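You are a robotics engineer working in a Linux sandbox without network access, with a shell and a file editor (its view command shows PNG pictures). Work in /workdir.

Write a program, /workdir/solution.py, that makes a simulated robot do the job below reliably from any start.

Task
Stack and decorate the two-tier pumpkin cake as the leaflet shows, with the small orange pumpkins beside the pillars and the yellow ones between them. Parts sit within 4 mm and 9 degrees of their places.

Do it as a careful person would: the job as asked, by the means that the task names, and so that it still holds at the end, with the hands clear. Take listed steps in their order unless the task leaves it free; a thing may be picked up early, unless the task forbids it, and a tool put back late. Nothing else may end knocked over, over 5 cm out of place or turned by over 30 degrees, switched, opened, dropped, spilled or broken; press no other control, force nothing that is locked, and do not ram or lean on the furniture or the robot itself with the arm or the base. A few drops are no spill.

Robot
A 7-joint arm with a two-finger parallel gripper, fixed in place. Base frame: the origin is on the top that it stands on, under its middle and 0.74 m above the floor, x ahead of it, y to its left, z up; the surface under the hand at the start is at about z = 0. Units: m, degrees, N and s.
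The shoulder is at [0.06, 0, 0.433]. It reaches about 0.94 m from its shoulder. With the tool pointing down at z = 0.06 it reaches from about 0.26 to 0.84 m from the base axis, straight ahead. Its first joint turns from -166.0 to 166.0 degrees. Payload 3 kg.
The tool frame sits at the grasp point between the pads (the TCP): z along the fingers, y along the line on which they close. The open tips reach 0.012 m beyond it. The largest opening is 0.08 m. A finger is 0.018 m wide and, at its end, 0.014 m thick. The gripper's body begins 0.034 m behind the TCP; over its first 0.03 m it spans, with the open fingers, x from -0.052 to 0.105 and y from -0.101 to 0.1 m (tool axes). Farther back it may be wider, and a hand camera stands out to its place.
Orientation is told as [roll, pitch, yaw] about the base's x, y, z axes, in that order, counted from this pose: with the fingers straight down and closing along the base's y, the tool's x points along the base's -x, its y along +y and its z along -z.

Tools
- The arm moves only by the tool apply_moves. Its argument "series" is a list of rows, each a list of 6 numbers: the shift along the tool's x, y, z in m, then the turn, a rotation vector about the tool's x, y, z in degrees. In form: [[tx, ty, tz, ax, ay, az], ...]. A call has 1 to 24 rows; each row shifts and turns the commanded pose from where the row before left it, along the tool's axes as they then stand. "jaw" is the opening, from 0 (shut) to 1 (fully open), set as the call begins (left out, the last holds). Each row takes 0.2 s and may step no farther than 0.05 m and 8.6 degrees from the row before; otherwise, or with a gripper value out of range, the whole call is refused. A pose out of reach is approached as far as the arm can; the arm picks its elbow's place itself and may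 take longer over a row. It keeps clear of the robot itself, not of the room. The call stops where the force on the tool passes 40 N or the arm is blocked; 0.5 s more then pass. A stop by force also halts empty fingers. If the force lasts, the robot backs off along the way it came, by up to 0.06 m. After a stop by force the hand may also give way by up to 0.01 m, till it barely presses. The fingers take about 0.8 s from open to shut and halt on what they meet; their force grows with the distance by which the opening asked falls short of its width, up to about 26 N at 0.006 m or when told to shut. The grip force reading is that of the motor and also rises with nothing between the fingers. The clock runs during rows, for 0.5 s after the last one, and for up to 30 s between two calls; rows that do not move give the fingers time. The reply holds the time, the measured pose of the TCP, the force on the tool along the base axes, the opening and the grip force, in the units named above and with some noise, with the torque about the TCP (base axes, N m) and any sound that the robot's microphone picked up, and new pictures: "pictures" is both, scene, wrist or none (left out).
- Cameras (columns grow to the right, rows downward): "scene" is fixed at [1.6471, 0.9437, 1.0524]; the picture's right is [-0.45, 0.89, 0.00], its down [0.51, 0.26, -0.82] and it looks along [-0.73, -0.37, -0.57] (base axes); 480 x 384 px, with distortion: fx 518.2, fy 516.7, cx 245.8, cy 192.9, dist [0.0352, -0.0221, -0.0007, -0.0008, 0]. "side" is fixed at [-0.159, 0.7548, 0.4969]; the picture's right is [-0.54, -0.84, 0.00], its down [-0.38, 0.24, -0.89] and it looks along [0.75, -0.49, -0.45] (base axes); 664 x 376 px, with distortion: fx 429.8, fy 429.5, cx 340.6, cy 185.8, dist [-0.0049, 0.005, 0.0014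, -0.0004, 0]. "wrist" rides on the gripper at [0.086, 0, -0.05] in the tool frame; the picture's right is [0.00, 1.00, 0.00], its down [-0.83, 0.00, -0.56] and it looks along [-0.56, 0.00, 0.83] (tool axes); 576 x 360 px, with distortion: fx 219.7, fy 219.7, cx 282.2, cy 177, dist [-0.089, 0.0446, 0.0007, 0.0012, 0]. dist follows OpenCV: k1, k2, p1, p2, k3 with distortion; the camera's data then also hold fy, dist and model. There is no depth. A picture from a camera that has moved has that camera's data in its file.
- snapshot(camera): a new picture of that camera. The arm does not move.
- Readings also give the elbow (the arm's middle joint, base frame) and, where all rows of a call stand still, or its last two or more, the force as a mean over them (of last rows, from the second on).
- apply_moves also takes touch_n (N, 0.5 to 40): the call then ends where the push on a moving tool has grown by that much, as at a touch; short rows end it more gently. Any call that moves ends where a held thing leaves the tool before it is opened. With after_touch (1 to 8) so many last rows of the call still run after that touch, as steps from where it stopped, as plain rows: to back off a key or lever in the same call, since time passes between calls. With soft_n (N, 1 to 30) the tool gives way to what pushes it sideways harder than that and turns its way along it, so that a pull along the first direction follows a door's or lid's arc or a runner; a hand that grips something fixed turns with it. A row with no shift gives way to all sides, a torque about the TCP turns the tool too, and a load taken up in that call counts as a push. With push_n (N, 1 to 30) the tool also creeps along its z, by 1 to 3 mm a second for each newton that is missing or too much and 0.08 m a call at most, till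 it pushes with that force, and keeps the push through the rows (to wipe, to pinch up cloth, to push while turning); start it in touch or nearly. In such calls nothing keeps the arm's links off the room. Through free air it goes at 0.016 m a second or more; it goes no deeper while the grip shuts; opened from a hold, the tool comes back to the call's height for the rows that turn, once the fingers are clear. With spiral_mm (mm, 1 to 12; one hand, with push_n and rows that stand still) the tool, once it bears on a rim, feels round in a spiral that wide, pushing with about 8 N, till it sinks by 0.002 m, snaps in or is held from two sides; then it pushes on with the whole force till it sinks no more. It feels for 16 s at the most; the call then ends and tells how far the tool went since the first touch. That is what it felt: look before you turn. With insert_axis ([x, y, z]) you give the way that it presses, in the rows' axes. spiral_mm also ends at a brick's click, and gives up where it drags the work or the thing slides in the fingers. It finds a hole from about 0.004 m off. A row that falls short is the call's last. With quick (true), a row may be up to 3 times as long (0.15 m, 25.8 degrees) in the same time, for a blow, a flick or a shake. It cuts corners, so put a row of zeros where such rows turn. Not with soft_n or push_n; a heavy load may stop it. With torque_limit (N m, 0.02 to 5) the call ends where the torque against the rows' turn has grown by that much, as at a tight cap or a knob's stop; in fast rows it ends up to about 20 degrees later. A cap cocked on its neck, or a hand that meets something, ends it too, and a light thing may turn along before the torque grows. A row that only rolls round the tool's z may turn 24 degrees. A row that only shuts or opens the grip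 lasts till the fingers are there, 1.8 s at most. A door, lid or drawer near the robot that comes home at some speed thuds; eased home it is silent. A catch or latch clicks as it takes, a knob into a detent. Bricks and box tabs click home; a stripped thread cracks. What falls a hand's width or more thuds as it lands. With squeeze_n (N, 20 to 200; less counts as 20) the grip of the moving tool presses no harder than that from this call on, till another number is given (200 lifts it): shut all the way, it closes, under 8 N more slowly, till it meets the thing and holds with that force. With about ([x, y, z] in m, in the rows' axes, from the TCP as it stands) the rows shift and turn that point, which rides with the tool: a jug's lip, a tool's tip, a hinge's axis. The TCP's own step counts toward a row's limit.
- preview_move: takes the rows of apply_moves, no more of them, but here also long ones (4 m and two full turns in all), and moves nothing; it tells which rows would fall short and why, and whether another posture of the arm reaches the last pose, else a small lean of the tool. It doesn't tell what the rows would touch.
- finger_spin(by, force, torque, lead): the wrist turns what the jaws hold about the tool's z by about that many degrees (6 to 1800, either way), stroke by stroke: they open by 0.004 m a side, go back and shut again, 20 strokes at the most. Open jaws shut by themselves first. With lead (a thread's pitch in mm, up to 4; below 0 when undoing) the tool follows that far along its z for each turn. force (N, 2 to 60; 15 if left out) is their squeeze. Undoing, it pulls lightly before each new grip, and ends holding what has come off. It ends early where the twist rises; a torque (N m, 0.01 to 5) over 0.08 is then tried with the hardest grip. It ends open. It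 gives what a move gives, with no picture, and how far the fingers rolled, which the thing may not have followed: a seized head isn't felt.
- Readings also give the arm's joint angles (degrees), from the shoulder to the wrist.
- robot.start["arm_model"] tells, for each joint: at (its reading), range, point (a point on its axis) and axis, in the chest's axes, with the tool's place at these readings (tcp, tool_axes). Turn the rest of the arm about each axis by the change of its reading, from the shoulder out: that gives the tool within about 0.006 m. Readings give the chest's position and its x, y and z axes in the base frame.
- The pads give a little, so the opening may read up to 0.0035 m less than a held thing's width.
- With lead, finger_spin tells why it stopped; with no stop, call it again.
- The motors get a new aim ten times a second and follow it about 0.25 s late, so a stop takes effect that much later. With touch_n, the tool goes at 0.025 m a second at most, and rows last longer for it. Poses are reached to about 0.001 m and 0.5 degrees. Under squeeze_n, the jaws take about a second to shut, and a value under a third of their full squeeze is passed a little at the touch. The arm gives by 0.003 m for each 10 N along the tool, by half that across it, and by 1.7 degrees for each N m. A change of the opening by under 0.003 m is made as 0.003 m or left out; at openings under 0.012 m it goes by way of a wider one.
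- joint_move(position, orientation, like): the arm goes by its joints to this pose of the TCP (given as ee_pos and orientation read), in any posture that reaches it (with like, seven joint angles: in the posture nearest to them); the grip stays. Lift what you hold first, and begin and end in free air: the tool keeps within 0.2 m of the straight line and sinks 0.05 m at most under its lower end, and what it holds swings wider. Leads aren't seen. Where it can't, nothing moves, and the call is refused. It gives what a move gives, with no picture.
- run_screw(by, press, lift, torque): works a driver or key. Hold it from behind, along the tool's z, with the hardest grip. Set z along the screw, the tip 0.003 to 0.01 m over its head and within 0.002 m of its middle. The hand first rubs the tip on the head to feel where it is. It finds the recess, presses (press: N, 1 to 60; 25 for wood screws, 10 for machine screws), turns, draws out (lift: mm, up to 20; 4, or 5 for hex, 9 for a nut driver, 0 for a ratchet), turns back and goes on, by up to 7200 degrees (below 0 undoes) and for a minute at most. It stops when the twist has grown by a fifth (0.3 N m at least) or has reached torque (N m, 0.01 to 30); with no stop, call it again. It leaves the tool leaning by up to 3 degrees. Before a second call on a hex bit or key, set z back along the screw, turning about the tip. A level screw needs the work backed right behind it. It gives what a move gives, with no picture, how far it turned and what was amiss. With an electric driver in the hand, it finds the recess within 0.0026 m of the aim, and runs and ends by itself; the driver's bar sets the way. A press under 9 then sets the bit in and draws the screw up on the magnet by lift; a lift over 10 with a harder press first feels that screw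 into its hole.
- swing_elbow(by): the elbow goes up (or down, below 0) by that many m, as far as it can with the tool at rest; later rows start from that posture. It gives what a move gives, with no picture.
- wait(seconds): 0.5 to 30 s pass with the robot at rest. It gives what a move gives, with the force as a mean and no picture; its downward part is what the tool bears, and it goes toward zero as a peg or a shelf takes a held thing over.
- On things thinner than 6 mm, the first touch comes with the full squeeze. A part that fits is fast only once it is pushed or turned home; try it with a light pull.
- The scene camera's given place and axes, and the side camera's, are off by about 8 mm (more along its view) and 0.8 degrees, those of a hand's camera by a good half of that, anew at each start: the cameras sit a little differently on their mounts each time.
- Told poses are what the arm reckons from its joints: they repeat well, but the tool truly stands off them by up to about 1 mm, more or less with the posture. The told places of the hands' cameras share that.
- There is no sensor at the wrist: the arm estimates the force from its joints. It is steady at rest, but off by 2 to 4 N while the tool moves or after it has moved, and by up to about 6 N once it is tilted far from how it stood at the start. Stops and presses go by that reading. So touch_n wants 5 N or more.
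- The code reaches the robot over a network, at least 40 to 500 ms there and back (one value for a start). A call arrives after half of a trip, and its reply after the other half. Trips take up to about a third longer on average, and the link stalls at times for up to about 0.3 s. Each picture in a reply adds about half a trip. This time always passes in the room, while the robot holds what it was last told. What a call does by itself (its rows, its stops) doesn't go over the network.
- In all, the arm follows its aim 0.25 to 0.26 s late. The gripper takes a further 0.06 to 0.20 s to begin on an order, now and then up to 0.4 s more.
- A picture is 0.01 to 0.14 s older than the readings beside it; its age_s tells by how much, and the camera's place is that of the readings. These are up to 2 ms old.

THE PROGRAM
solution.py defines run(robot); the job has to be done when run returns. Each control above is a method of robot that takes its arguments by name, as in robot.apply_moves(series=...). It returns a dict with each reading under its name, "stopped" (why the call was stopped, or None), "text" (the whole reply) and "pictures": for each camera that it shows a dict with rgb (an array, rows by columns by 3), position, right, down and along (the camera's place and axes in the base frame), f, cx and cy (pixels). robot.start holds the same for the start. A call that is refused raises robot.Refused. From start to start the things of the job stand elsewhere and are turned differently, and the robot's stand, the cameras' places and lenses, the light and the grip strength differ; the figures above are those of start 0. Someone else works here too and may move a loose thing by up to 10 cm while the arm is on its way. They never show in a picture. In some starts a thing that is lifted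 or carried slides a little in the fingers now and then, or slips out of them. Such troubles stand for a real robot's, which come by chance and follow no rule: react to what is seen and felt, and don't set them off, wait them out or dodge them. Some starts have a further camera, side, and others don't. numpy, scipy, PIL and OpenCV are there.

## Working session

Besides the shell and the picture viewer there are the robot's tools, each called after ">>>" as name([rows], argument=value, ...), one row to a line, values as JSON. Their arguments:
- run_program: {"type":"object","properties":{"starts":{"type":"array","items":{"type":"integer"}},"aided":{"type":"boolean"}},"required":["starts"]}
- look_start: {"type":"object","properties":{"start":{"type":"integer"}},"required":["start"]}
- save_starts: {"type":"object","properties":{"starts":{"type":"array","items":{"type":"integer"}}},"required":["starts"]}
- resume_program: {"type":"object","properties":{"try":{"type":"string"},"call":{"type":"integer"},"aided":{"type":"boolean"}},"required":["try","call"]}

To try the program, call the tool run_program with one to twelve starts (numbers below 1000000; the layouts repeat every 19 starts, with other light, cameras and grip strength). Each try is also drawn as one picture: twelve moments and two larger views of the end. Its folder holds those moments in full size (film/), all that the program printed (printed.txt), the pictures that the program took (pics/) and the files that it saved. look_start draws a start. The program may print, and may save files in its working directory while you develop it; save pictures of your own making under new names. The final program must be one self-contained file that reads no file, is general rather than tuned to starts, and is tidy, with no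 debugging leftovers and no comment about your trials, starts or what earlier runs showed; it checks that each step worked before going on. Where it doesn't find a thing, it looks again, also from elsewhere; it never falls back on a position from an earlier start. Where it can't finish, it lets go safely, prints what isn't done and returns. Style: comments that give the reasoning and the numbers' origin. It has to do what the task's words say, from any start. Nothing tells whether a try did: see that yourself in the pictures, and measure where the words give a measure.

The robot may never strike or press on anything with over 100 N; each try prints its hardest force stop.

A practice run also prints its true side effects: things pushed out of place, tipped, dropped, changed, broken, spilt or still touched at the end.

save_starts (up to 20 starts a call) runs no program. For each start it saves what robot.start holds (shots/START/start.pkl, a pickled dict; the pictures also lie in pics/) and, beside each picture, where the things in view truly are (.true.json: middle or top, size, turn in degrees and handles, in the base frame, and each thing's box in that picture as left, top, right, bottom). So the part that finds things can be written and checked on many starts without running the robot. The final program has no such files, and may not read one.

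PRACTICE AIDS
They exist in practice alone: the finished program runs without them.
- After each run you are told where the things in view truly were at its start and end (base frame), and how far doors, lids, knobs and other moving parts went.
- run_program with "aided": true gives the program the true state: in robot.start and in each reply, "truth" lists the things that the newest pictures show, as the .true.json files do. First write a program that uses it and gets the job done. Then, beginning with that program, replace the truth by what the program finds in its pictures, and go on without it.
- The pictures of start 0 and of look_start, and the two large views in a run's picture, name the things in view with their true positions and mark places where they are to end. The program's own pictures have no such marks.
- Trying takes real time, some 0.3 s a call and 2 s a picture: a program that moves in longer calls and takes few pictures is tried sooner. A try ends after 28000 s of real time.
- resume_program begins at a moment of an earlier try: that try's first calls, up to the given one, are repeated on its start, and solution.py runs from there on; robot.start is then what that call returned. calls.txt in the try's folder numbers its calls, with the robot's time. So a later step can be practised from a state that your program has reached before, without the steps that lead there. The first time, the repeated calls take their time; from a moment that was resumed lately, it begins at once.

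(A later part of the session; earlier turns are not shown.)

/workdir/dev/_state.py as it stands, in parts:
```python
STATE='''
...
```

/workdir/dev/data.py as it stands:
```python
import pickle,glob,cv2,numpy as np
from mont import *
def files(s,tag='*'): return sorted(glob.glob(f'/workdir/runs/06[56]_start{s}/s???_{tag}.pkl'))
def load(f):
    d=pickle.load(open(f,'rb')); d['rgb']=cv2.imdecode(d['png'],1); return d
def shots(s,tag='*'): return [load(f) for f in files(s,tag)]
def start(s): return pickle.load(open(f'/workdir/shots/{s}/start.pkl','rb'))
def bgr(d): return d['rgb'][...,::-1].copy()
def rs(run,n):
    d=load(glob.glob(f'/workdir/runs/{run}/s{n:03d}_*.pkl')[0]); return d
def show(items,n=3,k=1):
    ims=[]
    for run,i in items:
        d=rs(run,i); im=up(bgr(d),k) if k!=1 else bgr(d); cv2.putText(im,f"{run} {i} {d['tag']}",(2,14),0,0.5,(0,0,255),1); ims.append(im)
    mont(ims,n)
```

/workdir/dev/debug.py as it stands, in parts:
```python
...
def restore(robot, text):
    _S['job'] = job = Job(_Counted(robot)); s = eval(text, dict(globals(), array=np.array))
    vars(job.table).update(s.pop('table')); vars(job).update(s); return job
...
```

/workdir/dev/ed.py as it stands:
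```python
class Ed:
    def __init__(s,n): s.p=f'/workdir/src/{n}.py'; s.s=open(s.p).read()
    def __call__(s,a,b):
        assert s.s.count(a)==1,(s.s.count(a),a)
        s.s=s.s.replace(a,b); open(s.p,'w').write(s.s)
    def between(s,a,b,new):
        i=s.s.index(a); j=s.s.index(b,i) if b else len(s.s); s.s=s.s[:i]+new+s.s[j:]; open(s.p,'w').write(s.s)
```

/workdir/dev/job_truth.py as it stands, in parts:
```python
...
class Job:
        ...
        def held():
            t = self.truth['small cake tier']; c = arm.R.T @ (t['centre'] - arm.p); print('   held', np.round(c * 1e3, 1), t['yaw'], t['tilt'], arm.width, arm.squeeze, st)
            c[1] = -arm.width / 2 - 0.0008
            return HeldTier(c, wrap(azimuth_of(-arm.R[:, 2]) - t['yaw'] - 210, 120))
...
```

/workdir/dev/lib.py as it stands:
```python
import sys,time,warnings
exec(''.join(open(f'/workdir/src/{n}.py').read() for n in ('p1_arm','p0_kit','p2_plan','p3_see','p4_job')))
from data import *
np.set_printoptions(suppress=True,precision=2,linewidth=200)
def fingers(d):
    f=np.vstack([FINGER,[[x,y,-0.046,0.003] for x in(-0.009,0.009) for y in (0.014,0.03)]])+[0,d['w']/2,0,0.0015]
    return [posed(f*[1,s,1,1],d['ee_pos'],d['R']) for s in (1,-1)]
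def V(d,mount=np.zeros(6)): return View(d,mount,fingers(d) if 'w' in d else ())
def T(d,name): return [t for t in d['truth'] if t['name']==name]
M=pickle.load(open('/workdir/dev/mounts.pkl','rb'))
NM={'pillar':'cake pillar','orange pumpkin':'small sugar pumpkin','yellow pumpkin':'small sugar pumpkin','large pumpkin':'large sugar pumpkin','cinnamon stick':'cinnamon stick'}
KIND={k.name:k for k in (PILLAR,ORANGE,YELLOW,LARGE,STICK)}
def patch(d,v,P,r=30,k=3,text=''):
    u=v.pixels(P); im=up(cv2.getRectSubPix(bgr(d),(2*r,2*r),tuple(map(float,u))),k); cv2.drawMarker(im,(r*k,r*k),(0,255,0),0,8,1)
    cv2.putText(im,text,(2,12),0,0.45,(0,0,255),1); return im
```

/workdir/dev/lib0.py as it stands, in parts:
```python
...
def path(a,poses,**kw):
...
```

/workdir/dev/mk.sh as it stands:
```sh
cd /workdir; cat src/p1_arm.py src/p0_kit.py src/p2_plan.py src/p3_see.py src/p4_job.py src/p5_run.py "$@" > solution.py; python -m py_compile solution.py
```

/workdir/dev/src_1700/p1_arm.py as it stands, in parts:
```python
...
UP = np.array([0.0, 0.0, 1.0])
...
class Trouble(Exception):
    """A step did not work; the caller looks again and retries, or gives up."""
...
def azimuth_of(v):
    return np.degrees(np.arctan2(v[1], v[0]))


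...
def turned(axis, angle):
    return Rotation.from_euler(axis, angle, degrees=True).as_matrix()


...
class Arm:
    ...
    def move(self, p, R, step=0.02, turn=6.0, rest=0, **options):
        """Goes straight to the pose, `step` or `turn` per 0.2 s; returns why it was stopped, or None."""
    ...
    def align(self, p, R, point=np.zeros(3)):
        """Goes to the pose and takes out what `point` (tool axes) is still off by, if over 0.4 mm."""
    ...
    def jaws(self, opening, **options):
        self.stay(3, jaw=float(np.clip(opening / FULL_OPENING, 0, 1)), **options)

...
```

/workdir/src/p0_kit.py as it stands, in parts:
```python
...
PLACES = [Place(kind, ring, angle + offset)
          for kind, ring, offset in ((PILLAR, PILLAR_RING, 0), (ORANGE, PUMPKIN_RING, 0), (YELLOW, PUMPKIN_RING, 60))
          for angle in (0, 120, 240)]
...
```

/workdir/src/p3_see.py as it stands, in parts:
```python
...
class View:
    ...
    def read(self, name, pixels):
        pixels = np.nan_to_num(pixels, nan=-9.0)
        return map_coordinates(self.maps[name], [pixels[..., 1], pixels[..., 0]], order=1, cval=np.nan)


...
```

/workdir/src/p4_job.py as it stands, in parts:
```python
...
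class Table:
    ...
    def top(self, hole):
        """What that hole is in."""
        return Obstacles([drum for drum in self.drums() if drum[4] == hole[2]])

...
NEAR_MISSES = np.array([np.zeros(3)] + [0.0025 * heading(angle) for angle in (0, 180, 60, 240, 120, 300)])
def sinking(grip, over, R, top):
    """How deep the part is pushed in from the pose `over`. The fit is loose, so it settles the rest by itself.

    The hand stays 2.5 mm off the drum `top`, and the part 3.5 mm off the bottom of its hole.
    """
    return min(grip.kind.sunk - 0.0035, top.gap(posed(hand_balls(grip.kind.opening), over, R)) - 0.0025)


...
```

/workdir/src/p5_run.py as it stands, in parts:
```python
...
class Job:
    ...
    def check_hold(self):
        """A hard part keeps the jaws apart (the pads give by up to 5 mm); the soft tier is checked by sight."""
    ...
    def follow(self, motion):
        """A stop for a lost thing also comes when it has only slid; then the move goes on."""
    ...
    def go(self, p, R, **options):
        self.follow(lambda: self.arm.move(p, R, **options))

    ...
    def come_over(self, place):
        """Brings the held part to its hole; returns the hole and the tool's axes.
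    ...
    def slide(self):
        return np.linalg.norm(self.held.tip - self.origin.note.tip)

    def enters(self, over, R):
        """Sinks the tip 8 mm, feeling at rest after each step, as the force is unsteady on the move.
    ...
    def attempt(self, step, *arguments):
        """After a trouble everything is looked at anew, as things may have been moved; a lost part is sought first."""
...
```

>>> run_program(starts=[262,263,264,265,266,267,268,269], aided=true)

```text
start 262: the program ran to its end; ended at 679 s after 497 calls; force stops 0; side effects: none; picture: runs/206_start262/film.png
truly, at the start (base frame, m): cake pillar middle [0.698, 0.315, 0.07], turned -166.0 degrees; cake pillar middle [0.762, 0.331, 0.07], turned -166.0 degrees; cake pillar middle [0.825, 0.347, 0.07], turned -166.0 degrees; small sugar pumpkin middle [0.254, 0.372, 0.036], turned -178.0 degrees; small sugar pumpkin middle [0.189, 0.37, 0.036], turned -178.0 degrees; small sugar pumpkin middle [0.191, 0.305, 0.036], turned -178.0 degrees; small sugar pumpkin middle [0.256, 0.307, 0.036], turned -178.0 degrees; small sugar pumpkin middle [0.124, 0.368, 0.036], turned -178.0 degrees; small sugar pumpkin middle [0.126, 0.303, 0.036], turned -178.0 degrees; small cake tier middle [0.798, 0.186, 0.073], turned -166.0 degrees; large sugar pumpkin middle [0.234, 0.212, 0.041], turned -178.0 degrees; cinnamon stick middle [0.149, 0.209, 0.032], turned -178.0 degrees; cake leaflet middle [0.435, -0.077, 0.133], turned 178.0 degrees; large cake tier middle [0.465, 0.205, 0.039], turned -180.0 degrees
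truly, at the end (base frame, m): cake pillar middle [0.465, 0.16, 0.07], turned -44.0 degrees; cake pillar middle [0.504, 0.227, 0.07], turned -123.0 degrees; cake pillar middle [0.427, 0.228, 0.07], turned -60.0 degrees; small sugar pumpkin middle [0.465, 0.124, 0.08], turned 32.0 degrees; small sugar pumpkin middle [0.535, 0.164, 0.08], turned 92.0 degrees; small sugar pumpkin middle [0.395, 0.245, 0.08], turned 166.0 degrees; small sugar pumpkin middle [0.464, 0.286, 0.08], turned -167.0 degrees; small sugar pumpkin middle [0.535, 0.245, 0.08], turned 142.0 degrees; small sugar pumpkin middle [0.395, 0.165, 0.08], turned 76.0 degrees; small cake tier middle [0.465, 0.205, 0.148], turned -61.0 degrees; large sugar pumpkin middle [0.465, 0.206, 0.188], turned 107.0 degrees; cinnamon stick middle [0.464, 0.206, 0.221], turned 135.0 degrees; large cake tier middle [0.465, 0.205, 0.039], turned 180.0 degrees; cake leaflet middle [0.435, -0.077, 0.133], turned 178.0 degrees; decoration board middle [0.193, 0.26, 0.017], turned -178.0 degrees; tier board middle [0.79, 0.22, 0.026], turned -166.0 degrees

start 263: the program ran to its end; ended at 822 s after 491 calls; force stops 0; side effects: none; picture: runs/206_start263/film.png
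truly, at the start (base frame, m): cake pillar middle [0.676, 0.384, 0.07], turned -175.0 degrees; cake pillar middle [0.741, 0.389, 0.07], turned -175.0 degrees; cake pillar middle [0.806, 0.394, 0.07], turned -175.0 degrees; small sugar pumpkin middle [0.264, 0.368, 0.036], turned -177.0 degrees; small sugar pumpkin middle [0.199, 0.364, 0.036], turned -177.0 degrees; small sugar pumpkin middle [0.203, 0.299, 0.036], turned -177.0 degrees; small sugar pumpkin middle [0.268, 0.303, 0.036], turned -177.0 degrees; small sugar pumpkin middle [0.135, 0.361, 0.036], turned -177.0 degrees; small sugar pumpkin middle [0.138, 0.296, 0.036], turned -177.0 degrees; small cake tier middle [0.753, 0.24, 0.073], turned -175.0 degrees; large sugar pumpkin middle [0.247, 0.207, 0.041], turned -177.0 degrees; cinnamon stick middle [0.162, 0.202, 0.032], turned -177.0 degrees; decoration board middle [0.205, 0.255, 0.017], turned -177.0 degrees; large cake tier middle [0.465, 0.255, 0.039], turned -180.0 degrees
truly, at the end (base frame, m): cake pillar middle [0.465, 0.21, 0.07], turned -101.0 degrees; cake pillar middle [0.504, 0.278, 0.07], turned -128.0 degrees; cake pillar middle [0.426, 0.277, 0.07], turned -53.0 degrees; small sugar pumpkin middle [0.465, 0.174, 0.08], turned 33.0 degrees; small sugar pumpkin middle [0.535, 0.214, 0.08], turned 93.0 degrees; small sugar pumpkin middle [0.395, 0.296, 0.08], turned 169.0 degrees; small sugar pumpkin middle [0.465, 0.336, 0.08], turned -147.0 degrees; small sugar pumpkin middle [0.535, 0.295, 0.08], turned 143.0 degrees; small sugar pumpkin middle [0.394, 0.215, 0.08], turned 94.0 degrees; small cake tier middle [0.464, 0.255, 0.148], turned -60.0 degrees; large sugar pumpkin middle [0.464, 0.256, 0.188], turned 121.0 degrees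; cinnamon stick middle [0.464, 0.256, 0.221], turned 143.0 degrees; large cake tier middle [0.465, 0.255, 0.039], turned -180.0 degrees; cake leaflet middle [0.437, -0.025, 0.133], turned 178.0 degrees; tier board middle [0.75, 0.274, 0.026], turned -175.0 degrees; decoration board middle [0.205, 0.255, 0.017], turned -177.0 degrees

start 264: the program ran to its end; ended at 693 s after 494 calls; force stops 0; side effects: none; picture: runs/206_start264/film.png
truly, at the start (base frame, m): cake pillar middle [0.708, 0.326, 0.07], turned -165.0 degrees; cake pillar middle [0.771, 0.343, 0.07], turned -165.0 degrees; cake pillar middle [0.833, 0.36, 0.07], turned -165.0 degrees; small sugar pumpkin middle [0.266, 0.336, 0.036], turned 179.0 degrees; small sugar pumpkin middle [0.201, 0.338, 0.036], turned 179.0 degrees; small sugar pumpkin middle [0.2, 0.273, 0.036], turned 179.0 degrees; small sugar pumpkin middle [0.265, 0.271, 0.036], turned 179.0 degrees; small sugar pumpkin middle [0.136, 0.339, 0.036], turned 179.0 degrees; small sugar pumpkin middle [0.135, 0.274, 0.036], turned 179.0 degrees; small cake tier middle [0.81, 0.198, 0.073], turned -165.0 degrees; large sugar pumpkin middle [0.238, 0.177, 0.041], turned 179.0 degrees; cinnamon stick middle [0.153, 0.179, 0.032], turned 179.0 degrees; decoration board middle [0.199, 0.228, 0.017], turned 179.0 degrees; large cake tier middle [0.465, 0.205, 0.039], turned -180.0 degrees
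truly, at the end (base frame, m): cake pillar middle [0.504, 0.228, 0.07], turned -70.0 degrees; cake pillar middle [0.426, 0.227, 0.07], turned -92.0 degrees; cake pillar middle [0.465, 0.159, 0.07], turned -118.0 degrees; small sugar pumpkin middle [0.535, 0.246, 0.08], turned 154.0 degrees; small sugar pumpkin middle [0.465, 0.286, 0.08], turned -166.0 degrees; small sugar pumpkin middle [0.465, 0.123, 0.08], turned 44.0 degrees; small sugar pumpkin middle [0.394, 0.164, 0.08], turned 105.0 degrees; small sugar pumpkin middle [0.395, 0.245, 0.08], turned 150.0 degrees; small sugar pumpkin middle [0.535, 0.165, 0.08], turned 158.0 degrees; small cake tier middle [0.464, 0.205, 0.148], turned -60.0 degrees; large sugar pumpkin middle [0.464, 0.205, 0.188], turned 149.0 degrees; cinnamon stick middle [0.464, 0.204, 0.221], turned 139.0 degrees; large cake tier middle [0.465, 0.205, 0.039], turned 180.0 degrees; cake leaflet middle [0.417, -0.075, 0.133], turned -175.0 degrees; decoration board middle [0.199, 0.228, 0.017], turned 179.0 degrees; tier board middle [0.801, 0.232, 0.026], turned -165.0 degrees

start 265: the program ran to its end; ended at 679 s after 510 calls; force stops 0; side effects: none; picture: runs/206_start265/film.png
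truly, at the start (base frame, m): cake pillar middle [0.692, 0.386, 0.07], turned -179.0 degrees; cake pillar middle [0.757, 0.387, 0.07], turned -179.0 degrees; cake pillar middle [0.822, 0.388, 0.07], turned -179.0 degrees; small sugar pumpkin middle [0.262, 0.393, 0.036], turned 175.0 degrees; small sugar pumpkin middle [0.197, 0.399, 0.036], turned 175.0 degrees; small sugar pumpkin middle [0.191, 0.334, 0.036], turned 175.0 degrees; small sugar pumpkin middle [0.256, 0.328, 0.036], turned 175.0 degrees; small sugar pumpkin middle [0.132, 0.405, 0.036], turned 175.0 degrees; small sugar pumpkin middle [0.126, 0.34, 0.036], turned 175.0 degrees; small cake tier middle [0.759, 0.237, 0.073], turned -179.0 degrees; large sugar pumpkin middle [0.222, 0.236, 0.041], turned 175.0 degrees; cinnamon stick middle [0.137, 0.244, 0.032], turned 175.0 degrees; decoration board middle [0.187, 0.289, 0.017], turned 175.0 degrees; large cake tier middle [0.465, 0.255, 0.039], turned 180.0 degrees
truly, at the end (base frame, m): cake pillar middle [0.504, 0.277, 0.07], turned -100.0 degrees; cake pillar middle [0.427, 0.278, 0.07], turned -115.0 degrees; cake pillar middle [0.465, 0.21, 0.07], turned -135.0 degrees; small sugar pumpkin middle [0.535, 0.295, 0.08], turned 104.0 degrees; small sugar pumpkin middle [0.465, 0.336, 0.08], turned -175.0 degrees; small sugar pumpkin middle [0.465, 0.173, 0.08], turned -4.0 degrees; small sugar pumpkin middle [0.395, 0.215, 0.08], turned 144.0 degrees; small sugar pumpkin middle [0.395, 0.296, 0.08], turned -109.0 degrees; small sugar pumpkin middle [0.536, 0.214, 0.08], turned 160.0 degrees; small cake tier middle [0.465, 0.255, 0.148], turned -60.0 degrees; large sugar pumpkin middle [0.465, 0.256, 0.188], turned 95.0 degrees; cinnamon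 stick middle [0.465, 0.257, 0.221], turned 125.0 degrees; large cake tier middle [0.465, 0.255, 0.039], turned 180.0 degrees; cake leaflet middle [0.488, -0.028, 0.133], turned 179.0 degrees; tier board middle [0.758, 0.272, 0.026], turned -179.0 degrees; decoration board middle [0.187, 0.289, 0.017], turned 175.0 degrees

start 266: the program ran to its end; ended at 1071 s after 630 calls; force stops 0; side effects: none; picture: runs/206_start266/film.png
truly, at the start (base frame, m): cake pillar middle [0.684, 0.355, 0.07], turned -177.0 degrees; cake pillar middle [0.749, 0.358, 0.07], turned -177.0 degrees; cake pillar middle [0.814, 0.362, 0.07], turned -177.0 degrees; small sugar pumpkin middle [0.262, 0.37, 0.036], turned -178.0 degrees; small sugar pumpkin middle [0.198, 0.368, 0.036], turned -178.0 degrees; small sugar pumpkin middle [0.2, 0.303, 0.036], turned -178.0 degrees; small sugar pumpkin middle [0.265, 0.305, 0.036], turned -178.0 degrees; small sugar pumpkin middle [0.133, 0.365, 0.036], turned -178.0 degrees; small sugar pumpkin middle [0.135, 0.3, 0.036], turned -178.0 degrees; small cake tier middle [0.757, 0.209, 0.073], turned -177.0 degrees; large sugar pumpkin middle [0.244, 0.21, 0.041], turned -178.0 degrees; cinnamon stick middle [0.159, 0.206, 0.032], turned -178.0 degrees; large cake tier middle [0.465, 0.255, 0.039], turned -180.0 degrees; cake leaflet middle [0.465, -0.025, 0.133], turned 180.0 degrees; decoration board middle [0.202, 0.258, 0.017], turned -178.0 degrees; tier board middle [0.755, 0.243, 0.026], turned -177.0 degrees
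truly, at the end (base frame, m): cake pillar middle [0.503, 0.277, 0.069], turned 28.0 degrees; cake pillar middle [0.465, 0.211, 0.069], turned -119.0 degrees; cake pillar middle [0.426, 0.278, 0.069], turned -73.0 degrees; small sugar pumpkin middle [0.535, 0.295, 0.077], turned 143.0 degrees; small sugar pumpkin middle [0.465, 0.336, 0.077], turned -167.0 degrees; small sugar pumpkin middle [0.465, 0.174, 0.077], turned -12.0 degrees; small sugar pumpkin middle [0.396, 0.215, 0.077], turned 122.0 degrees; small sugar pumpkin middle [0.396, 0.295, 0.077], turned -136.0 degrees; small sugar pumpkin middle [0.534, 0.214, 0.077], turned 152.0 degrees; small cake tier middle [0.464, 0.255, 0.148], turned -60.0 degrees; large sugar pumpkin middle [0.464, 0.255, 0.188], turned 118.0 degrees; cinnamon stick middle [0.463, 0.255, 0.221], turned 145.0 degrees; large cake tier middle [0.465, 0.255, 0.037], turned 180.0 degrees; cake leaflet middle [0.465, -0.025, 0.133], turned 180.0 degrees; tier board middle [0.755, 0.243, 0.026], turned -177.0 degrees; decoration board middle [0.202, 0.258, 0.017], turned -178.0 degrees
TROUBLE pick the pillar is not in the fingers
TROUBLE set_in the pillar stuck in its hole

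start 267: the program ran to its end; ended at 652 s after 499 calls; force stops 0; side effects: none; picture: runs/206_start267/film.png
truly, at the start (base frame, m): cake pillar middle [0.724, -0.264, 0.07], turned 140.0 degrees; cake pillar middle [0.773, -0.306, 0.07], turned 140.0 degrees; cake pillar middle [0.822, -0.348, 0.07], turned 140.0 degrees; small sugar pumpkin middle [0.424, 0.072, 0.036], turned 138.0 degrees; small sugar pumpkin middle [0.376, 0.116, 0.036], turned 138.0 degrees; small sugar pumpkin middle [0.332, 0.068, 0.036], turned 138.0 degrees; small sugar pumpkin middle [0.38, 0.024, 0.036], turned 138.0 degrees; small sugar pumpkin middle [0.328, 0.16, 0.036], turned 138.0 degrees; small sugar pumpkin middle [0.284, 0.112, 0.036], turned 138.0 degrees; small cake tier middle [0.676, -0.42, 0.073], turned 140.0 degrees; large sugar pumpkin middle [0.297, -0.029, 0.041], turned 138.0 degrees; cinnamon stick middle [0.235, 0.028, 0.032], turned 138.0 degrees; large cake tier middle [0.474, -0.184, 0.039], turned 135.0 degrees; decoration board middle [0.302, 0.035, 0.017], turned 138.0 degrees
truly, at the end (base frame, m): cake pillar middle [0.442, -0.216, 0.07], turned -115.0 degrees; cake pillar middle [0.518, -0.196, 0.07], turned -168.0 degrees; cake pillar middle [0.462, -0.141, 0.07], turned -103.0 degrees; small sugar pumpkin middle [0.417, -0.241, 0.08], turned -18.0 degrees; small sugar pumpkin middle [0.494, -0.262, 0.08], turned 77.0 degrees; small sugar pumpkin middle [0.453, -0.105, 0.08], turned 126.0 degrees; small sugar pumpkin middle [0.531, -0.126, 0.08], turned 123.0 degrees; small sugar pumpkin middle [0.552, -0.205, 0.08], turned 72.0 degrees; small sugar pumpkin middle [0.395, -0.163, 0.08], turned 93.0 degrees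; small cake tier middle [0.474, -0.183, 0.148], turned -105.0 degrees; large sugar pumpkin middle [0.474, -0.184, 0.188], turned 123.0 degrees; cinnamon stick middle [0.474, -0.184, 0.221], turned 172.0 degrees; large cake tier middle [0.474, -0.184, 0.039], turned 135.0 degrees; cake leaflet middle [0.274, -0.379, 0.133], turned 134.0 degrees; decoration board middle [0.302, 0.035, 0.017], turned 138.0 degrees; tier board middle [0.698, -0.393, 0.026], turned 140.0 degrees

start 268: the program ran to its end; ended at 649 s after 496 calls; force stops 0; side effects: none; picture: runs/206_start268/film.png
truly, at the start (base frame, m): cake pillar middle [0.682, 0.393, 0.07], turned 175.0 degrees; cake pillar middle [0.747, 0.386, 0.07], turned 175.0 degrees; cake pillar middle [0.812, 0.38, 0.07], turned 175.0 degrees; small sugar pumpkin middle [0.234, 0.394, 0.036], turned -177.0 degrees; small sugar pumpkin middle [0.169, 0.39, 0.036], turned -177.0 degrees; small sugar pumpkin middle [0.173, 0.325, 0.036], turned -177.0 degrees; small sugar pumpkin middle [0.238, 0.329, 0.036], turned -177.0 degrees; small sugar pumpkin middle [0.104, 0.386, 0.036], turned -177.0 degrees; small sugar pumpkin middle [0.108, 0.322, 0.036], turned -177.0 degrees; small cake tier middle [0.733, 0.237, 0.073], turned 175.0 degrees; large sugar pumpkin middle [0.218, 0.233, 0.041], turned -177.0 degrees; cinnamon stick middle [0.134, 0.228, 0.032], turned -177.0 degrees; decoration board middle [0.176, 0.28, 0.017], turned -177.0 degrees; large cake tier middle [0.465, 0.255, 0.039], turned -180.0 degrees
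truly, at the end (base frame, m): cake pillar middle [0.427, 0.278, 0.07], turned -120.0 degrees; cake pillar middle [0.466, 0.21, 0.07], turned -112.0 degrees; cake pillar middle [0.504, 0.278, 0.07], turned -108.0 degrees; small sugar pumpkin middle [0.395, 0.295, 0.08], turned -179.0 degrees; small sugar pumpkin middle [0.395, 0.215, 0.08], turned 138.0 degrees; small sugar pumpkin middle [0.536, 0.296, 0.08], turned 148.0 degrees; small sugar pumpkin middle [0.535, 0.215, 0.08], turned 124.0 degrees; small sugar pumpkin middle [0.465, 0.174, 0.08], turned 33.0 degrees; small sugar pumpkin middle [0.465, 0.335, 0.08], turned 144.0 degrees; small cake tier middle [0.465, 0.255, 0.148], turned -61.0 degrees; large sugar pumpkin middle [0.465, 0.255, 0.188], turned 104.0 degrees; cinnamon stick middle [0.465, 0.255, 0.221], turned -176.0 degrees; large cake tier middle [0.465, 0.255, 0.039], turned 180.0 degrees; cake leaflet middle [0.403, -0.033, 0.133], turned 173.0 degrees; tier board middle [0.736, 0.272, 0.026], turned 175.0 degrees; decoration board middle [0.176, 0.28, 0.017], turned -177.0 degrees

start 269: the program ran to its end; ended at 744 s after 497 calls; force stops 0; side effects: none; picture: runs/206_start269/film.png
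truly, at the start (base frame, m): cake pillar middle [0.659, 0.374, 0.07], turned -175.0 degrees; cake pillar middle [0.724, 0.38, 0.07], turned -175.0 degrees; cake pillar middle [0.789, 0.385, 0.07], turned -175.0 degrees; small sugar pumpkin middle [0.244, 0.382, 0.036], turned -170.0 degrees; small sugar pumpkin middle [0.18, 0.371, 0.036], turned -170.0 degrees; small sugar pumpkin middle [0.191, 0.307, 0.036], turned -170.0 degrees; small sugar pumpkin middle [0.255, 0.318, 0.036], turned -170.0 degrees; small sugar pumpkin middle [0.116, 0.36, 0.036], turned -170.0 degrees; small sugar pumpkin middle [0.127, 0.296, 0.036], turned -170.0 degrees; small cake tier middle [0.736, 0.23, 0.073], turned -175.0 degrees; large sugar pumpkin middle [0.247, 0.22, 0.041], turned -170.0 degrees; cinnamon stick middle [0.164, 0.206, 0.032], turned -170.0 degrees; decoration board middle [0.199, 0.263, 0.017], turned -170.0 degrees; large cake tier middle [0.465, 0.255, 0.039], turned -180.0 degrees
truly, at the end (base frame, m): cake pillar middle [0.504, 0.277, 0.07], turned -126.0 degrees; cake pillar middle [0.426, 0.278, 0.07], turned -119.0 degrees; cake pillar middle [0.465, 0.21, 0.07], turned -108.0 degrees; small sugar pumpkin middle [0.535, 0.295, 0.08], turned 134.0 degrees; small sugar pumpkin middle [0.465, 0.336, 0.08], turned -165.0 degrees; small sugar pumpkin middle [0.465, 0.174, 0.08], turned -6.0 degrees; small sugar pumpkin middle [0.395, 0.214, 0.08], turned 158.0 degrees; small sugar pumpkin middle [0.395, 0.295, 0.08], turned -111.0 degrees; small sugar pumpkin middle [0.535, 0.215, 0.08], turned 158.0 degrees; small cake tier middle [0.464, 0.256, 0.148], turned -60.0 degrees; large sugar pumpkin middle [0.465, 0.256, 0.188], turned 125.0 degrees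; cinnamon stick middle [0.464, 0.256, 0.221], turned 144.0 degrees; large cake tier middle [0.465, 0.255, 0.039], turned -180.0 degrees; cake leaflet middle [0.487, -0.025, 0.133], turned -176.0 degrees; tier board middle [0.733, 0.265, 0.026], turned -175.0 degrees; decoration board middle [0.199, 0.263, 0.017], turned -170.0 degrees
```

```bash
cd /workdir; grep -hE "TIGHT|CHANGE|MISS|SOUND" runs/206_start26[2-57-9]/log.txt | cut -c1-160; sed -n 4,45p runs/206_start266/log.txt | cut -c1-190
```

```text
   35 c14 look_at_boards [] 11 True pics 7
   49 c22    STOP apply_moves stopped in row 3: the held thing left the tool; the commanded pose is  [0.8, -1.4, -1.4]
   50 c22 TROUBLE in pick the pillar is not in the fingers pic 7
   50 c22 back_off 
   55 c25 check_holder False
   93 c41 find_fallen pillar (array([706.1, 450.6,   7.7]), 'err', array([-0.1,  0.4, -0.7]), 'tilt', 90, 90, 'share', np.float64(0.84))
  122 c50 pick_up 0.0142 -66 [-92.1   0.1  50.4]
  150 c66 locate_cake [465.3 254.6   0. ] 29.8
  155 c69 come_over (array([-1.6, -0.4, -0.5]), 2) slid [0. 0. 0.] [0. 0. 0.]
  175 c84    STOP apply_moves stopped in row 2: the force on the tool changed by as much as was aske [1.2, -4.2, 0.4]
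  178 c85 TROUBLE in set_in the pillar stuck in its hole pic 18
  181 c86 back_off 
  205 c100 put_back 
  209 c103    CHANGE large cake tier [0.465, 0.255, 0.039] -180.0 -> [0.465, 0.255, 0.037] -180.0
  209 c103 check_holder False
  238 c115 find_fallen pillar (array([750.2, 315.7,  19.5]), 'err', array([-0.2,  0.3, -0.5]), 'tilt', 90, 90, 'share', np.float64(0.81))
  263 c125 pick_up 0.0142 -78 [-99.2  -0.2  29.5]
  283 c135 come_over (array([ 0.6, -0.6, -0.4]), 1) slid [0. 0. 0.] [0. 0. 0.]
  312 c154 set_in [-1.3  0. ] [0.012, 0.127] 0
  329 c164 pick pillar 0.0147 [26. 68.  0. 52.  1. 45. -5.]
  347 c176 come_over (array([ 0. , -0.4, -0. ]), 0) slid [-0.6  0.7 -0. ] [0. 0. 0.]
  363 c187 enters MISS
  376 c196 enters MISS
  400 c211 set_in [-0.4  0.7] [0.012, 0.127] 0
  415 c219 pick pillar 0.0147 [ 25.  55.   1.  74.  16.  42. -61.]
  426 c227 come_over (array([-0.1, -0. ,  0.1]), 0) slid [ 0.1  0.3 -0.1] [0. 0. 0.]
  442 c238 enters MISS
  456 c247 enters MISS
  480 c262 set_in [-0.1  1.4] [0.012, 0.127] 0
  498 c271 pick orange pumpkin 0.0242 [ 64.  30.  -2. 139. -14.  25. -14.]
  509 c280 come_over (array([ 0.5, -0.2,  0.4]), 0) slid [-1.1 -0.9 -0. ] [0. 0. 0.]
  538 c299 set_in [-0.6  0.2] [0.055, 0.099] 0
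  552 c307 pick orange pumpkin 0.0242 [ 78.  27.   1. 147. -10.  22.  -2.]
  565 c317 come_over (array([-0. ,  0. ,  0.3]), 0) slid [-0.4  0.6 -0.9] [0. 0. 0.]
  592 c335 set_in [-0.3 -0.4] [0.055, 0.099] 0
  606 c343 pick orange pumpkin 0.0242 [ 65.  25.  -4. 153. -62.  14. -12.]
  620 c353 come_over (array([0.6, 0.2, 0.4]), 0) slid [-1.  -0.7 -1.2] [0. 0. 0.]
  649 c372 set_in [0.  0.4] [0.055, 0.099] 0
  666 c382 pick yellow pumpkin 0.024 [ 68.  28.   1. 143.   4.  24.   4.]
  677 c391 come_over (array([0.1, 0.4, 0.1]), 0) slid [-0.2 -0.4 -0.3] [0. 0. 0.]
  704 c408 set_in [-0.6  0.4] [0.055, 0.099] 0
  717 c416 pick yellow pumpkin 0.0242 [ 57.  26.  -1. 148. -24.  20. -11.]
```

```bash
cd /workdir; sed -n 66,102p runs/206_start266/all.txt | awk '{$4="";print}' | cut -c1-150; ls runs/206_start266 | grep -E "^s0(1[5-9]|2[0-2])"; cd dev; cat > t59.py <<'EOF'
from lib import *
for n in range(14,24):
    d=rs('206_start266',n); t=T(d,'large cake tier'); print(n,d['tag'],t and (t[0]['centre'],t[0]['size'],t[0].get('foot_top_z')))
EOF
python t59.py
```

```text
66 apply 1  [0.5122, 0.2544, 0.2325] [0.0, 17.8, 0.1] [-0.9, -2.3, 0.5] 0.0142 22.3 [28, 20, -1, 121, 10, 55, 20]
67 joint 0  [0.4996, 0.2534, 0.2104] [1.5, 41.4, -21.2] [0.5, -4.3, 0.6] 0.0142 22.9 [20, 29, 1, 112, 28, 73, 25]
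68 joint 0  [0.5113, 0.271, 0.2206] [0.4, 66.1, -39.7] [0.0, -4.6, -2.7] 0.0142 22.8 [14, 39, 1, 104, 48, 90, 30]
69 apply 1  [0.5111, 0.271, 0.2204] [0.4, 66.1, -39.7] [0.0, -4.6, -2.5] 0.0142 23.2 [14, 39, 1, 104, 48, 90, 30]
70 apply 2  [0.5108, 0.2708, 0.203] [0.5, 66.5, -39.6] [1.2, -5.1, -0.1] 0.0142 23.3 [13, 41, 1, 103, 48, 89, 28]
71 apply 2  [0.5108, 0.2706, 0.1911] [0.5, 66.5, -39.7] [1.1, -4.8, 0.4] 0.0142 22.5 [13, 42, 1, 102, 48, 89, 28]
72 apply 1  [0.5115, 0.2701, 0.1898] [0.4, 66.5, -39.7] [1.1, -4.5, -0.5] 0.0142 23.1 [13, 42, 1, 102, 48, 89, 28]
73 apply 1  [0.5101, 0.27, 0.1911] [0.5, 66.4, -39.7] [2.0, -4.3, -0.8] 0.0142 22.9 [13, 42, 1, 103, 48, 89, 28]
74 apply 4  [0.5101, 0.2698, 0.1853] [0.4, 66.5, -39.7] [1.1, -3.1, -0.3] 0.0142 22.9 [13, 43, 1, 102, 48, 88, 28]
75 apply 3  [0.51, 0.2698, 0.1844] [0.4, 66.5, -39.7] [1.1, -3.8, 0.0] 0.0142 23.1 [13, 43, 1, 102, 48, 88, 28]
76 apply 3  [0.5102, 0.2697, 0.1835] [0.4, 66.4, -39.7] [1.4, -4.6, 0.6] 0.0142 23.3 [13, 43, 1, 102, 48, 88, 28]
77 apply 3  [0.5102, 0.2697, 0.1825] [0.4, 66.5, -39.7] [1.9, -4.6, 1.2] 0.0142 23.2 [13, 43, 1, 102, 48, 88, 28]
78 apply 3  [0.5101, 0.2698, 0.1816] [0.4, 66.5, -39.7] [1.9, -4.8, 0.1] 0.0142 22.8 [13, 43, 1, 102, 48, 88, 27]
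79 apply 3  [0.5105, 0.2698, 0.1808] [0.4, 66.5, -39.7] [1.6, -4.6, 1.1] 0.0142 22.8 [13, 44, 1, 102, 48, 88, 27]
80 apply 3  [0.5105, 0.2695, 0.18] [0.4, 66.5, -39.7] [1.8, -4.8, 1.6] 0.0142 23.0 [13, 44, 1, 102, 48, 88, 27]
81 apply 3  [0.5098, 0.2697, 0.1792] [0.4, 66.3, -39.7] [1.2, -4.1, 1.8] 0.0142 22.8 [13, 44, 1, 102, 48, 88, 27]
82 apply 3  [0.5102, 0.27, 0.178] [0.4, 66.5, -39.7] [1.0, -5.1, 2.8] 0.0142 22.3 [13, 44, 1, 102, 48, 88, 27]
83 apply 3  [0.5104, 0.2702, 0.1766] [0.3, 66.5, -39.8] [0.7, -5.0, 4.3] 0.0142 23.1 [13, 44, 1, 102, 48, 88, 27]
84 apply 11  [0.5109, 0.2706, 0.1768] [0.5, 66.5, -39.6] [1.2, -4.2, 0.4] 0.0142 22.9 stopped in row 2: the force on the tool [13, 44, 1, 102, 48, 88,
85 apply 3  [0.5103, 0.2699, 0.1897] [-0.9, 66.4, -40.8] [1.9, -4.6, -2.2] 0.0142 23.1 [13, 42, 1, 102, 47, 89, 28]
86 apply 8  [0.5097, 0.27, 0.2287] [-0.9, 66.4, -40.9] [1.7, -4.5, -2.5] 0.0142 23.2 [13, 38, 1, 104, 47, 91, 30]
87 joint 0  [0.5098, 0.2698, 0.269] [-0.9, 66.4, -40.9] [0.5, -5.7, -2.4] 0.0142 22.5 [12, 33, 1, 106, 47, 93, 33]
88 joint 0  [0.5296, 0.2347, 0.2221] [-15.4, 40.3, -46.4] [-0.8, -2.9, 0.3] 0.0142 22.8 [16, 32, 1, 106, 26, 78, 44]
89 joint 0  [0.5776, 0.2193, 0.2104] [-14.7, 14.9, -39.4] [-1.0, -1.9, 0.9] 0.0142 22.9 [21, 30, 0, 107, 6, 62, 55]
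90 joint 0  [0.6317, 0.2449, 0.2314] [-8.9, -7.0, -30.1] [0.0, -1.1, 0.8] 0.0142 23.7 [26, 29, 0, 108, -14, 47, 66]
91 joint 0  [0.6589, 0.3114, 0.2683] [0.1, -24.0, -20.0] [2.8, -0.9, 0.3] 0.0142 22.9 [30, 28, -1, 109, -35, 32, 78]
92 joint 0  [0.6767, 0.3188, 0.2281] [0.0, -24.0, -20.0] [1.4, 0.6, -0.4] 0.0142 22.8 [30, 35, -2, 104, -36, 30, 79]
93 joint 0  [0.6905, 0.3256, 0.1845] [0.1, -24.0, -20.1] [1.5, -0.4, 0.0] 0.0142 22.7 [31, 42, -3, 99, -36, 28, 80]
94 joint 0  [0.6993, 0.3304, 0.1391] [0.1, -24.0, -20.1] [1.2, -1.2, -0.2] 0.0142 22.6 [32, 49, -4, 94, -36, 26, 81]
95 joint 0  [0.7047, 0.3334, 0.0909] [0.1, -24.0, -20.0] [2.1, 0.0, 0.7] 0.0142 23.2 [31, 56, -4, 88, -39, 24, 84]
96 apply 9  [0.7043, 0.3337, 0.041] [0.1, -24.0, -20.1] [2.1, -0.7, 1.2] 0.0142 23.0 [32, 63, -5, 83, -39, 22, 85]
97 apply 6  [0.7037, 0.3331, 0.031] [0.1, -24.0, -20.0] [1.9, -0.1, 0.7] 0.0142 22.7 [32, 65, -5, 82, -39, 22, 85]
98 apply 3  0.0374 200.2 [0.7038, 0.333, 0.0312] [0.1, -24.0, -20.1] [1.7, -0.1, 0.7] 0.0373 0.1 [32, 65, -5, 82, -39, 22, 85]
99 apply 5  [0.6947, 0.3366, 0.0542] [0.1, -24.0, -20.0] [2.7, -1.4, -0.8] 0.0373 0.1 [33, 60, -6, 87, -39, 22, 86]
100 apply 8  [0.6814, 0.3421, 0.0859] [0.1, -24.0, -20.0] [1.7, -0.3, -0.7] 0.0373 0.0 [34, 55, -6, 92, -39, 22, 87]
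101 apply 3  0.0360 206.6 [0.6814, 0.3418, 0.0857] [0.1, -24.0, -20.1] [1.4, -0.7, -0.2] 0.0373 0.1 [34, 55, -6, 92, -39, 22, 87]
102 joint 0  [0.6707, 0.3621, 0.1711] [-0.1, -15.0, -30.0] [2.4, -1.2, 0.4] 0.0373 0.1 [33, 45, -1, 93, -21, 37, 79]
s015_inspect.pkl
s016_sightheldpart.pkl
s017_locatecake.pkl
s018_sightheldpart.pkl
s019_checkholder.pkl
s020_fallencandidates.pkl
s021_inspect.pkl
s022_inspect.pkl
14 inspect ([0.465, 0.255, 0.039], [0.25, 0.25, 0.078], [0.0, 0.078])
15 inspect ([0.465, 0.255, 0.039], [0.25, 0.25, 0.078], [0.0, 0.078])
16 sightheldpart ([0.465, 0.255, 0.039], [0.25, 0.25, 0.078], [0.0, 0.078])
17 locatecake ([0.465, 0.255, 0.039], [0.25, 0.25, 0.078], [0.0, 0.078])
18 sightheldpart ([0.465, 0.255, 0.039], [0.25, 0.25, 0.078], [0.0, 0.078])
19 checkholder ([0.465, 0.255, 0.037], [0.25, 0.25, 0.078], [-0.002, 0.077])
20 fallencandidates ([0.465, 0.255, 0.037], [0.25, 0.25, 0.078], [-0.002, 0.077])
21 inspect ([0.465, 0.255, 0.037], [0.25, 0.25, 0.078], [-0.002, 0.077])
22 inspect ([0.465, 0.255, 0.037], [0.25, 0.25, 0.078], [-0.002, 0.077])
23 inspect ([0.465, 0.255, 0.037], [0.25, 0.25, 0.078], [-0.002, 0.077])
```

```bash
cd /workdir/dev; cat > e2.py <<'EOF'
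from ed import Ed
e=Ed('p5_run')
e("forces[-1] - forces[0] > 5","forces[-1] - forces[0] > 4")
e.between('    def set_in(self, place):','        arm.jaws(kind.opening - 0.004 *','''    def lower_in(self, place, hole, R):
        """A touch stops the arm 0.25 s late, so the rows are short: a part that binds would dent the cake."""
        table, arm, kind = self.table, self.arm, place.kind
        aim = hole - R @ self.held.tip
        self.go(aim + 0.02 * UP, R, step=0.01)
        self.follow(lambda: arm.align(aim + 0.008 * UP, R, self.held.tip))
        tries = aim + NEAR_MISSES @ turned('z', azimuth_of(np.cross(R[:, 1], UP))).T
        over = next((p for p in [aim, *tries] if self.enters(p, R)), None)      # twice at the aim: a reading may stray
        if over is None:
            raise Trouble(f'the {kind.name} did not go into its hole')
        depth = sinking(self.held, over, R, table.top(table.hole(place)))
        arm.move(over - depth * UP, R, step=0.0012, touch_n=6)
        self.check_hold()
        # From 2 cm deep on it is guided, and slips on when let go; a slide in the grip makes the depth less sure.
        if over[2] - arm.p[2] < min(depth / 2, 0.02 + self.slide()):
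            self.go(over + 0.008 * UP, R, step=0.005)
            raise Trouble(f'the {kind.name} stuck in its hole')

    def set_in(self, place):
        """Returns whether the part is then seen in its place."""
        table, arm, kind = self.table, self.arm, place.kind
        hole, R = self.come_over(place)
        try:
            self.lower_in(place, hole, R)
        except Trouble:
            if self.held and not self.held.by_stem:     # else it slipped right over its hole, and may have gone in
                raise
        self.held = self.lost_at = None
''')
EOF
python e2.py; cd ..; awk 'length>120{print FILENAME": "FNR}' src/*.py; ls runs/206_start266 | grep state | head -8; cat dev/mkr.sh; grep -n "def stands_in" -A22 src/p3_see.py
```

```text
state000_survey.txt
state014_add_part.txt
state022_add_part.txt
state050_set_in.txt
state100_add_part.txt
state125_set_in.txt
state154_add_part.txt
state164_set_in.txt
# mkr.sh statefile script
cd /workdir; (echo "STATE='''"; cat $1; echo "'''.strip()") > dev/_state.py; sh dev/mk.sh dev/debug.py dev/_state.py $2
640:def stands_in(view, kind, hole):
641-    """Whether the picture shows the part where it is when fully sunk into that hole."""
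642-    rise = hole[2] - kind.sunk - kind.foot
643-    if kind is PILLAR:
644-        return find_hole(view, at_height(hole, kind.top + rise), PILLAR_MOUTH, 0.003) is not None
645-    if kind is STICK:
646-        heights = kind.top + rise - np.array([0.003, 0.008, 0.013])
647-        pattern = [Term('shade', along(heights, (-0.001, 0.001)), along(heights, (-0.008, 0.008)))]
648-    else:
649-        pattern = pumpkin_pattern(kind, belly(kind)[0] + rise)
650-    return bool(search(view, pattern, grid(hole, 0.002, 0.002), 0.001, least=0.7))
```

```bash
cd /workdir; cat > dev/e.py <<'EOF'
QUIET=False
def run(robot):
    job=restore(robot,STATE)
    job.attempt(job.add_part,PLACES[0])
    # next pillar and a pumpkin are let go right over their holes
    ent=Job.enters
    def drop(self,over,R):
        if not _S.get('d%d'%len(self.table.filled)):
            _S['d%d'%len(self.table.filled)]=1
            self.go(over+0.003*UP,R); self.arm.jaws(0.04); self.arm.jaws(0.0)
        return ent(self,over,R)
    Job.enters=drop
    for p in PLACES[1:5]: job.attempt(job.add_part,p)
EOF
sh dev/mkr.sh runs/206_start266/state050_set_in.txt dev/e.py
```

```text
(no output)
```

>>> resume_program(try="206_start266", call=50, aided=true)

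```text
start 266: the program ran to its end; ended at 524 s after 240 calls; force stops 0; side effects: cake pumpkin on the floor; picture: runs/207_start266/film.png
truly, at the start (base frame, m): cake pillar middle [0.684, 0.355, 0.07], turned -177.0 degrees; cake pillar middle [0.749, 0.358, 0.07], turned -177.0 degrees; cake pillar middle [0.814, 0.362, 0.07], turned -177.0 degrees; small sugar pumpkin middle [0.262, 0.37, 0.036], turned -178.0 degrees; small sugar pumpkin middle [0.198, 0.368, 0.036], turned -178.0 degrees; small sugar pumpkin middle [0.2, 0.303, 0.036], turned -178.0 degrees; small sugar pumpkin middle [0.265, 0.305, 0.036], turned -178.0 degrees; small sugar pumpkin middle [0.133, 0.365, 0.036], turned -178.0 degrees; small sugar pumpkin middle [0.135, 0.3, 0.036], turned -178.0 degrees; small cake tier middle [0.757, 0.209, 0.073], turned -177.0 degrees; large sugar pumpkin middle [0.244, 0.21, 0.041], turned -178.0 degrees; cinnamon stick middle [0.159, 0.206, 0.032], turned -178.0 degrees; large cake tier middle [0.465, 0.255, 0.039], turned -180.0 degrees; cake leaflet middle [0.465, -0.025, 0.133], turned 180.0 degrees; decoration board middle [0.202, 0.258, 0.017], turned -178.0 degrees; tier board middle [0.755, 0.243, 0.026], turned -177.0 degrees
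truly, at the end (base frame, m): cake pillar middle [0.466, 0.21, 0.07], turned 26.0 degrees; cake pillar middle [0.426, 0.278, 0.07], turned -99.0 degrees; cake pillar middle [0.503, 0.277, 0.07], turned -129.0 degrees; small sugar pumpkin middle [0.464, 0.174, 0.08], turned 32.0 degrees; small sugar pumpkin middle [0.198, 0.368, 0.036], turned -178.0 degrees; small sugar pumpkin middle [0.535, 0.295, 0.08], turned 148.0 degrees; small sugar pumpkin middle [0.265, 0.305, 0.036], turned -178.0 degrees; small sugar pumpkin middle [-0.304, 0.729, -0.73], turned -77.0 degrees; small sugar pumpkin middle [0.135, 0.3, 0.036], turned -178.0 degrees; small cake tier middle [0.757, 0.209, 0.073], turned -177.0 degrees; large sugar pumpkin middle [0.244, 0.21, 0.041], turned -178.0 degrees; cinnamon stick middle [0.159, 0.206, 0.032], turned -178.0 degrees; large cake tier middle [0.465, 0.255, 0.039], turned 180.0 degrees; tier board middle [0.755, 0.243, 0.026], turned -177.0 degrees; cake leaflet middle [0.465, -0.025, 0.133], turned 180.0 degrees; decoration board middle [0.202, 0.258, 0.017], turned -178.0 degrees
TROUBLE enters the pillar is not in the fingers
TROUBLE enters the pillar is not in the fingers
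TROUBLE enters the orange pumpkin hangs by its stem
TROUBLE come_over the orange pumpkin is not in the fingers
TROUBLE find_fallen no orange pumpkin was found
TROUBLE enters the orange pumpkin hangs by its stem
```

```bash
cd /workdir; cat runs/207_start266/log.txt | cut -c1-150 | head -40; n=$(grep -m1 "STOP joint" runs/207_start266/log.txt | awk '{print substr($2,2)}'); sed -n "$((n-5)),$((n))p" runs/207_start266/all.txt | cut -c1-130
```

```text
  145 c16 locate_cake [465.  254.2   0. ] 269.8
  150 c19 come_over (array([-1.8, -0.6, -1.4]), 2) slid [0. 0. 0.] [0. 0. 0.]
  170 c33 enters MISS
  186 c44 enters MISS
  202 c55 enters MISS
  234 c71 set_in [1.2 0.8] [0.012, 0.127] 0
  250 c81 pick pillar 0.0147 [25. 68.  0. 52.  1. 45. -5.]
  266 c92 come_over (array([-0.6,  0.2, -0.2]), 0) slid [ 1.  -0.1  0.4] [0. 0. 0.]
  276 c98 TROUBLE in enters the pillar is not in the fingers pic 5
  282 c102 set_in [-1.1  0.4] [0.012, 0.127] 0
  296 c110 pick pillar 0.0147 [ 26.  55.   0.  74.  17.  42. -60.]
  311 c121 come_over (array([-0.3, -1.4, -0.1]), 0) slid [0.  1.3 0.8] [0. 0. 0.]
  321 c128 TROUBLE in enters the pillar is not in the fingers pic 8
  327 c132 set_in [-0.1  1.1] [0.012, 0.127] 0
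  343 c140 pick orange pumpkin 0.0242 [ 62.  30.   0. 138. -16.  26. -13.]
  355 c149 come_over (array([0.6, 0.2, 1.1]), 0) slid [-1.3 -0.6 -2.2] [0. 0. 0.]
  368 c157 TROUBLE in enters the orange pumpkin hangs by its stem pic 11
  374 c161 set_in [-0.7  0.8] [0.058, 0.102] 0
  390 c170 pick orange pumpkin 0.0242 [ 79.  27.  -0. 147.  -8.  21.  -4.]
  390 c171    STOP joint_move the held thing left the tool; the commanded pose is now the measured o [1.3, -1.0, 0.3]
  392 c171 TROUBLE in come_over the orange pumpkin is not in the fingers pic 13
  392 c171 back_off 
  396 c174 check_holder False
  427 c188 TROUBLE in find_fallen no orange pumpkin was found pic 21
  427 c188 back_off 
  432 c190 overview [464.9 255.1   0. ] [465.4  75.5   0. ] [100, 121]
  436 c192 locate_cake [465.  254.5   0. ] 269.8
  477 c208 look_at_boards ['orange pumpkin'] 6 True pics 32
  490 c216 pick orange pumpkin 0.0242 [ 62.  24.   3. 154.  13.  17.   6.]
  507 c229 come_over (array([-0.2,  1. ,  0.6]), 2) slid [-0.5 -1.3 -0.4] [0. 0. 0.]
  518 c236 TROUBLE in enters the orange pumpkin hangs by its stem pic 33
  524 c240 set_in [-0.2  0.2] [0.058, 0.102] 0
166 apply 2  383.4 [0.1327, 0.371, 0.07] [-0.1, 15.0, 89.9] [1.0, 0.2, 2.3] 0.0405 0.1  [80, 30, -1, 145, -7, 20, -4]
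167 apply 4  385.0 [0.1327, 0.3645, 0.0458] [-0.1, 15.0, 89.8] [0.3, -1.0, 1.8] 0.0405 0.1  [80, 34, -1, 144, -8, 17, -3]
168 apply 3 jaw 0.0000 386.9 [0.1328, 0.3643, 0.0454] [-0.1, 14.9, 89.8] [0.3, -0.9, 1.7] 0.0242 22.7  [80, 34, -1, 144, -8, 17, -
169 apply 4  388.6 [0.1322, 0.3643, 0.0682] [-0.1, 14.9, 89.8] [0.6, -1.3, 0.8] 0.0242 23.4  [80, 30, -1, 146, -8, 19, -4]
170 apply 1  389.7 [0.1328, 0.3641, 0.0834] [-0.1, 14.9, 89.9] [1.0, -1.2, 0.4] 0.0242 23.4  [79, 27, 0, 147, -8, 21, -4]
171 joint 0  391.5 [0.1328, 0.3644, 0.0981] [-0.1, 14.9, 89.9] [1.3, -1.0, 0.3] 0.0 16.0 the held thing left the tool; the comman 
```

```bash
cd /workdir/dev; cat > t60.py <<'EOF'
import re,glob,numpy as np,os
seen=set()
for f in sorted(glob.glob('/workdir/runs/*_start*/log.txt')):
    r=f.split('/')[3]
    if not os.path.exists(f.replace('log.txt','all.txt')): continue
    L=open(f).read().split('\n'); A={int(l.split()[0]):l for l in open(f.replace('log.txt','all.txt')) if l[0].isdigit()}
    for i,l in enumerate(L):
        if 'TROUBLE' in l and 'pumpkin' in l and ('not in the fingers' in l or 'stem' in l):
            c=int(l.split()[1][1:]); a=A.get(c,'')
            if any('jaw 0.0' in A.get(k,'') and 'jaw 0.0000' not in A.get(k,'') for k in (c,c-1,c-2)): continue
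            if 'left the tool' not in a and 'stem' not in l: tag='-'
            else: tag='S'
            nxt=[x for x in L[i+1:] if 'find_fallen' in x or 'check_holder True' in x or 'put_back' in x]
            m=re.findall(r'\[([^\]]*)\]',a)
            if not m: continue
            p=np.array(eval(m[0])); key=(r[3:],l.split()[6],round(p[0],1),round(p[2],1))
            if key in seen: continue
            seen.add(key)
            n=nxt[0] if nxt else ''; out='LOST' if 'no ' in n else 'holder' if 'check_h' in n else 'stem' if 'put_back' in n else re.findall(r'array\(\[([^\]]*)',n)[:1]
            d=''
            if isinstance(out,list) and out: q=np.array(eval(out[0])); d='%.0f'%np.hypot(*(q[:2]-p[:2]*1e3)); out=''
            print(r,tag,l.split()[6][:3],(p*1e3).round().astype(int),out,d)
EOF
python t60.py | tail -45
```

```text
181_start1 - ora [358  51  50] LOST 
183_start1 - yel [380  24 117]  100
183_start27 - ora [129 415 118]  3
184_start1 - yel [ 694 -303   28]  92
187_start3 - ora [191 308  68]  138
188_start201 S yel [253 316 136] LOST 
188_start204 S ora [426 359 143] LOST 
196_start216 - ora [208 406 112] LOST 
198_start220 - yel [230 336 118] holder 
202_start233 - lar [229 258 124]  143
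202_start238 S yel [168 408 196] LOST 
202_start239 S yel [248 392 207] LOST 
202_start242 S yel [265 307 125] LOST 
204_start249 S ora [172 325  84]  131
207_start266 S ora [133 364  98] LOST 
```

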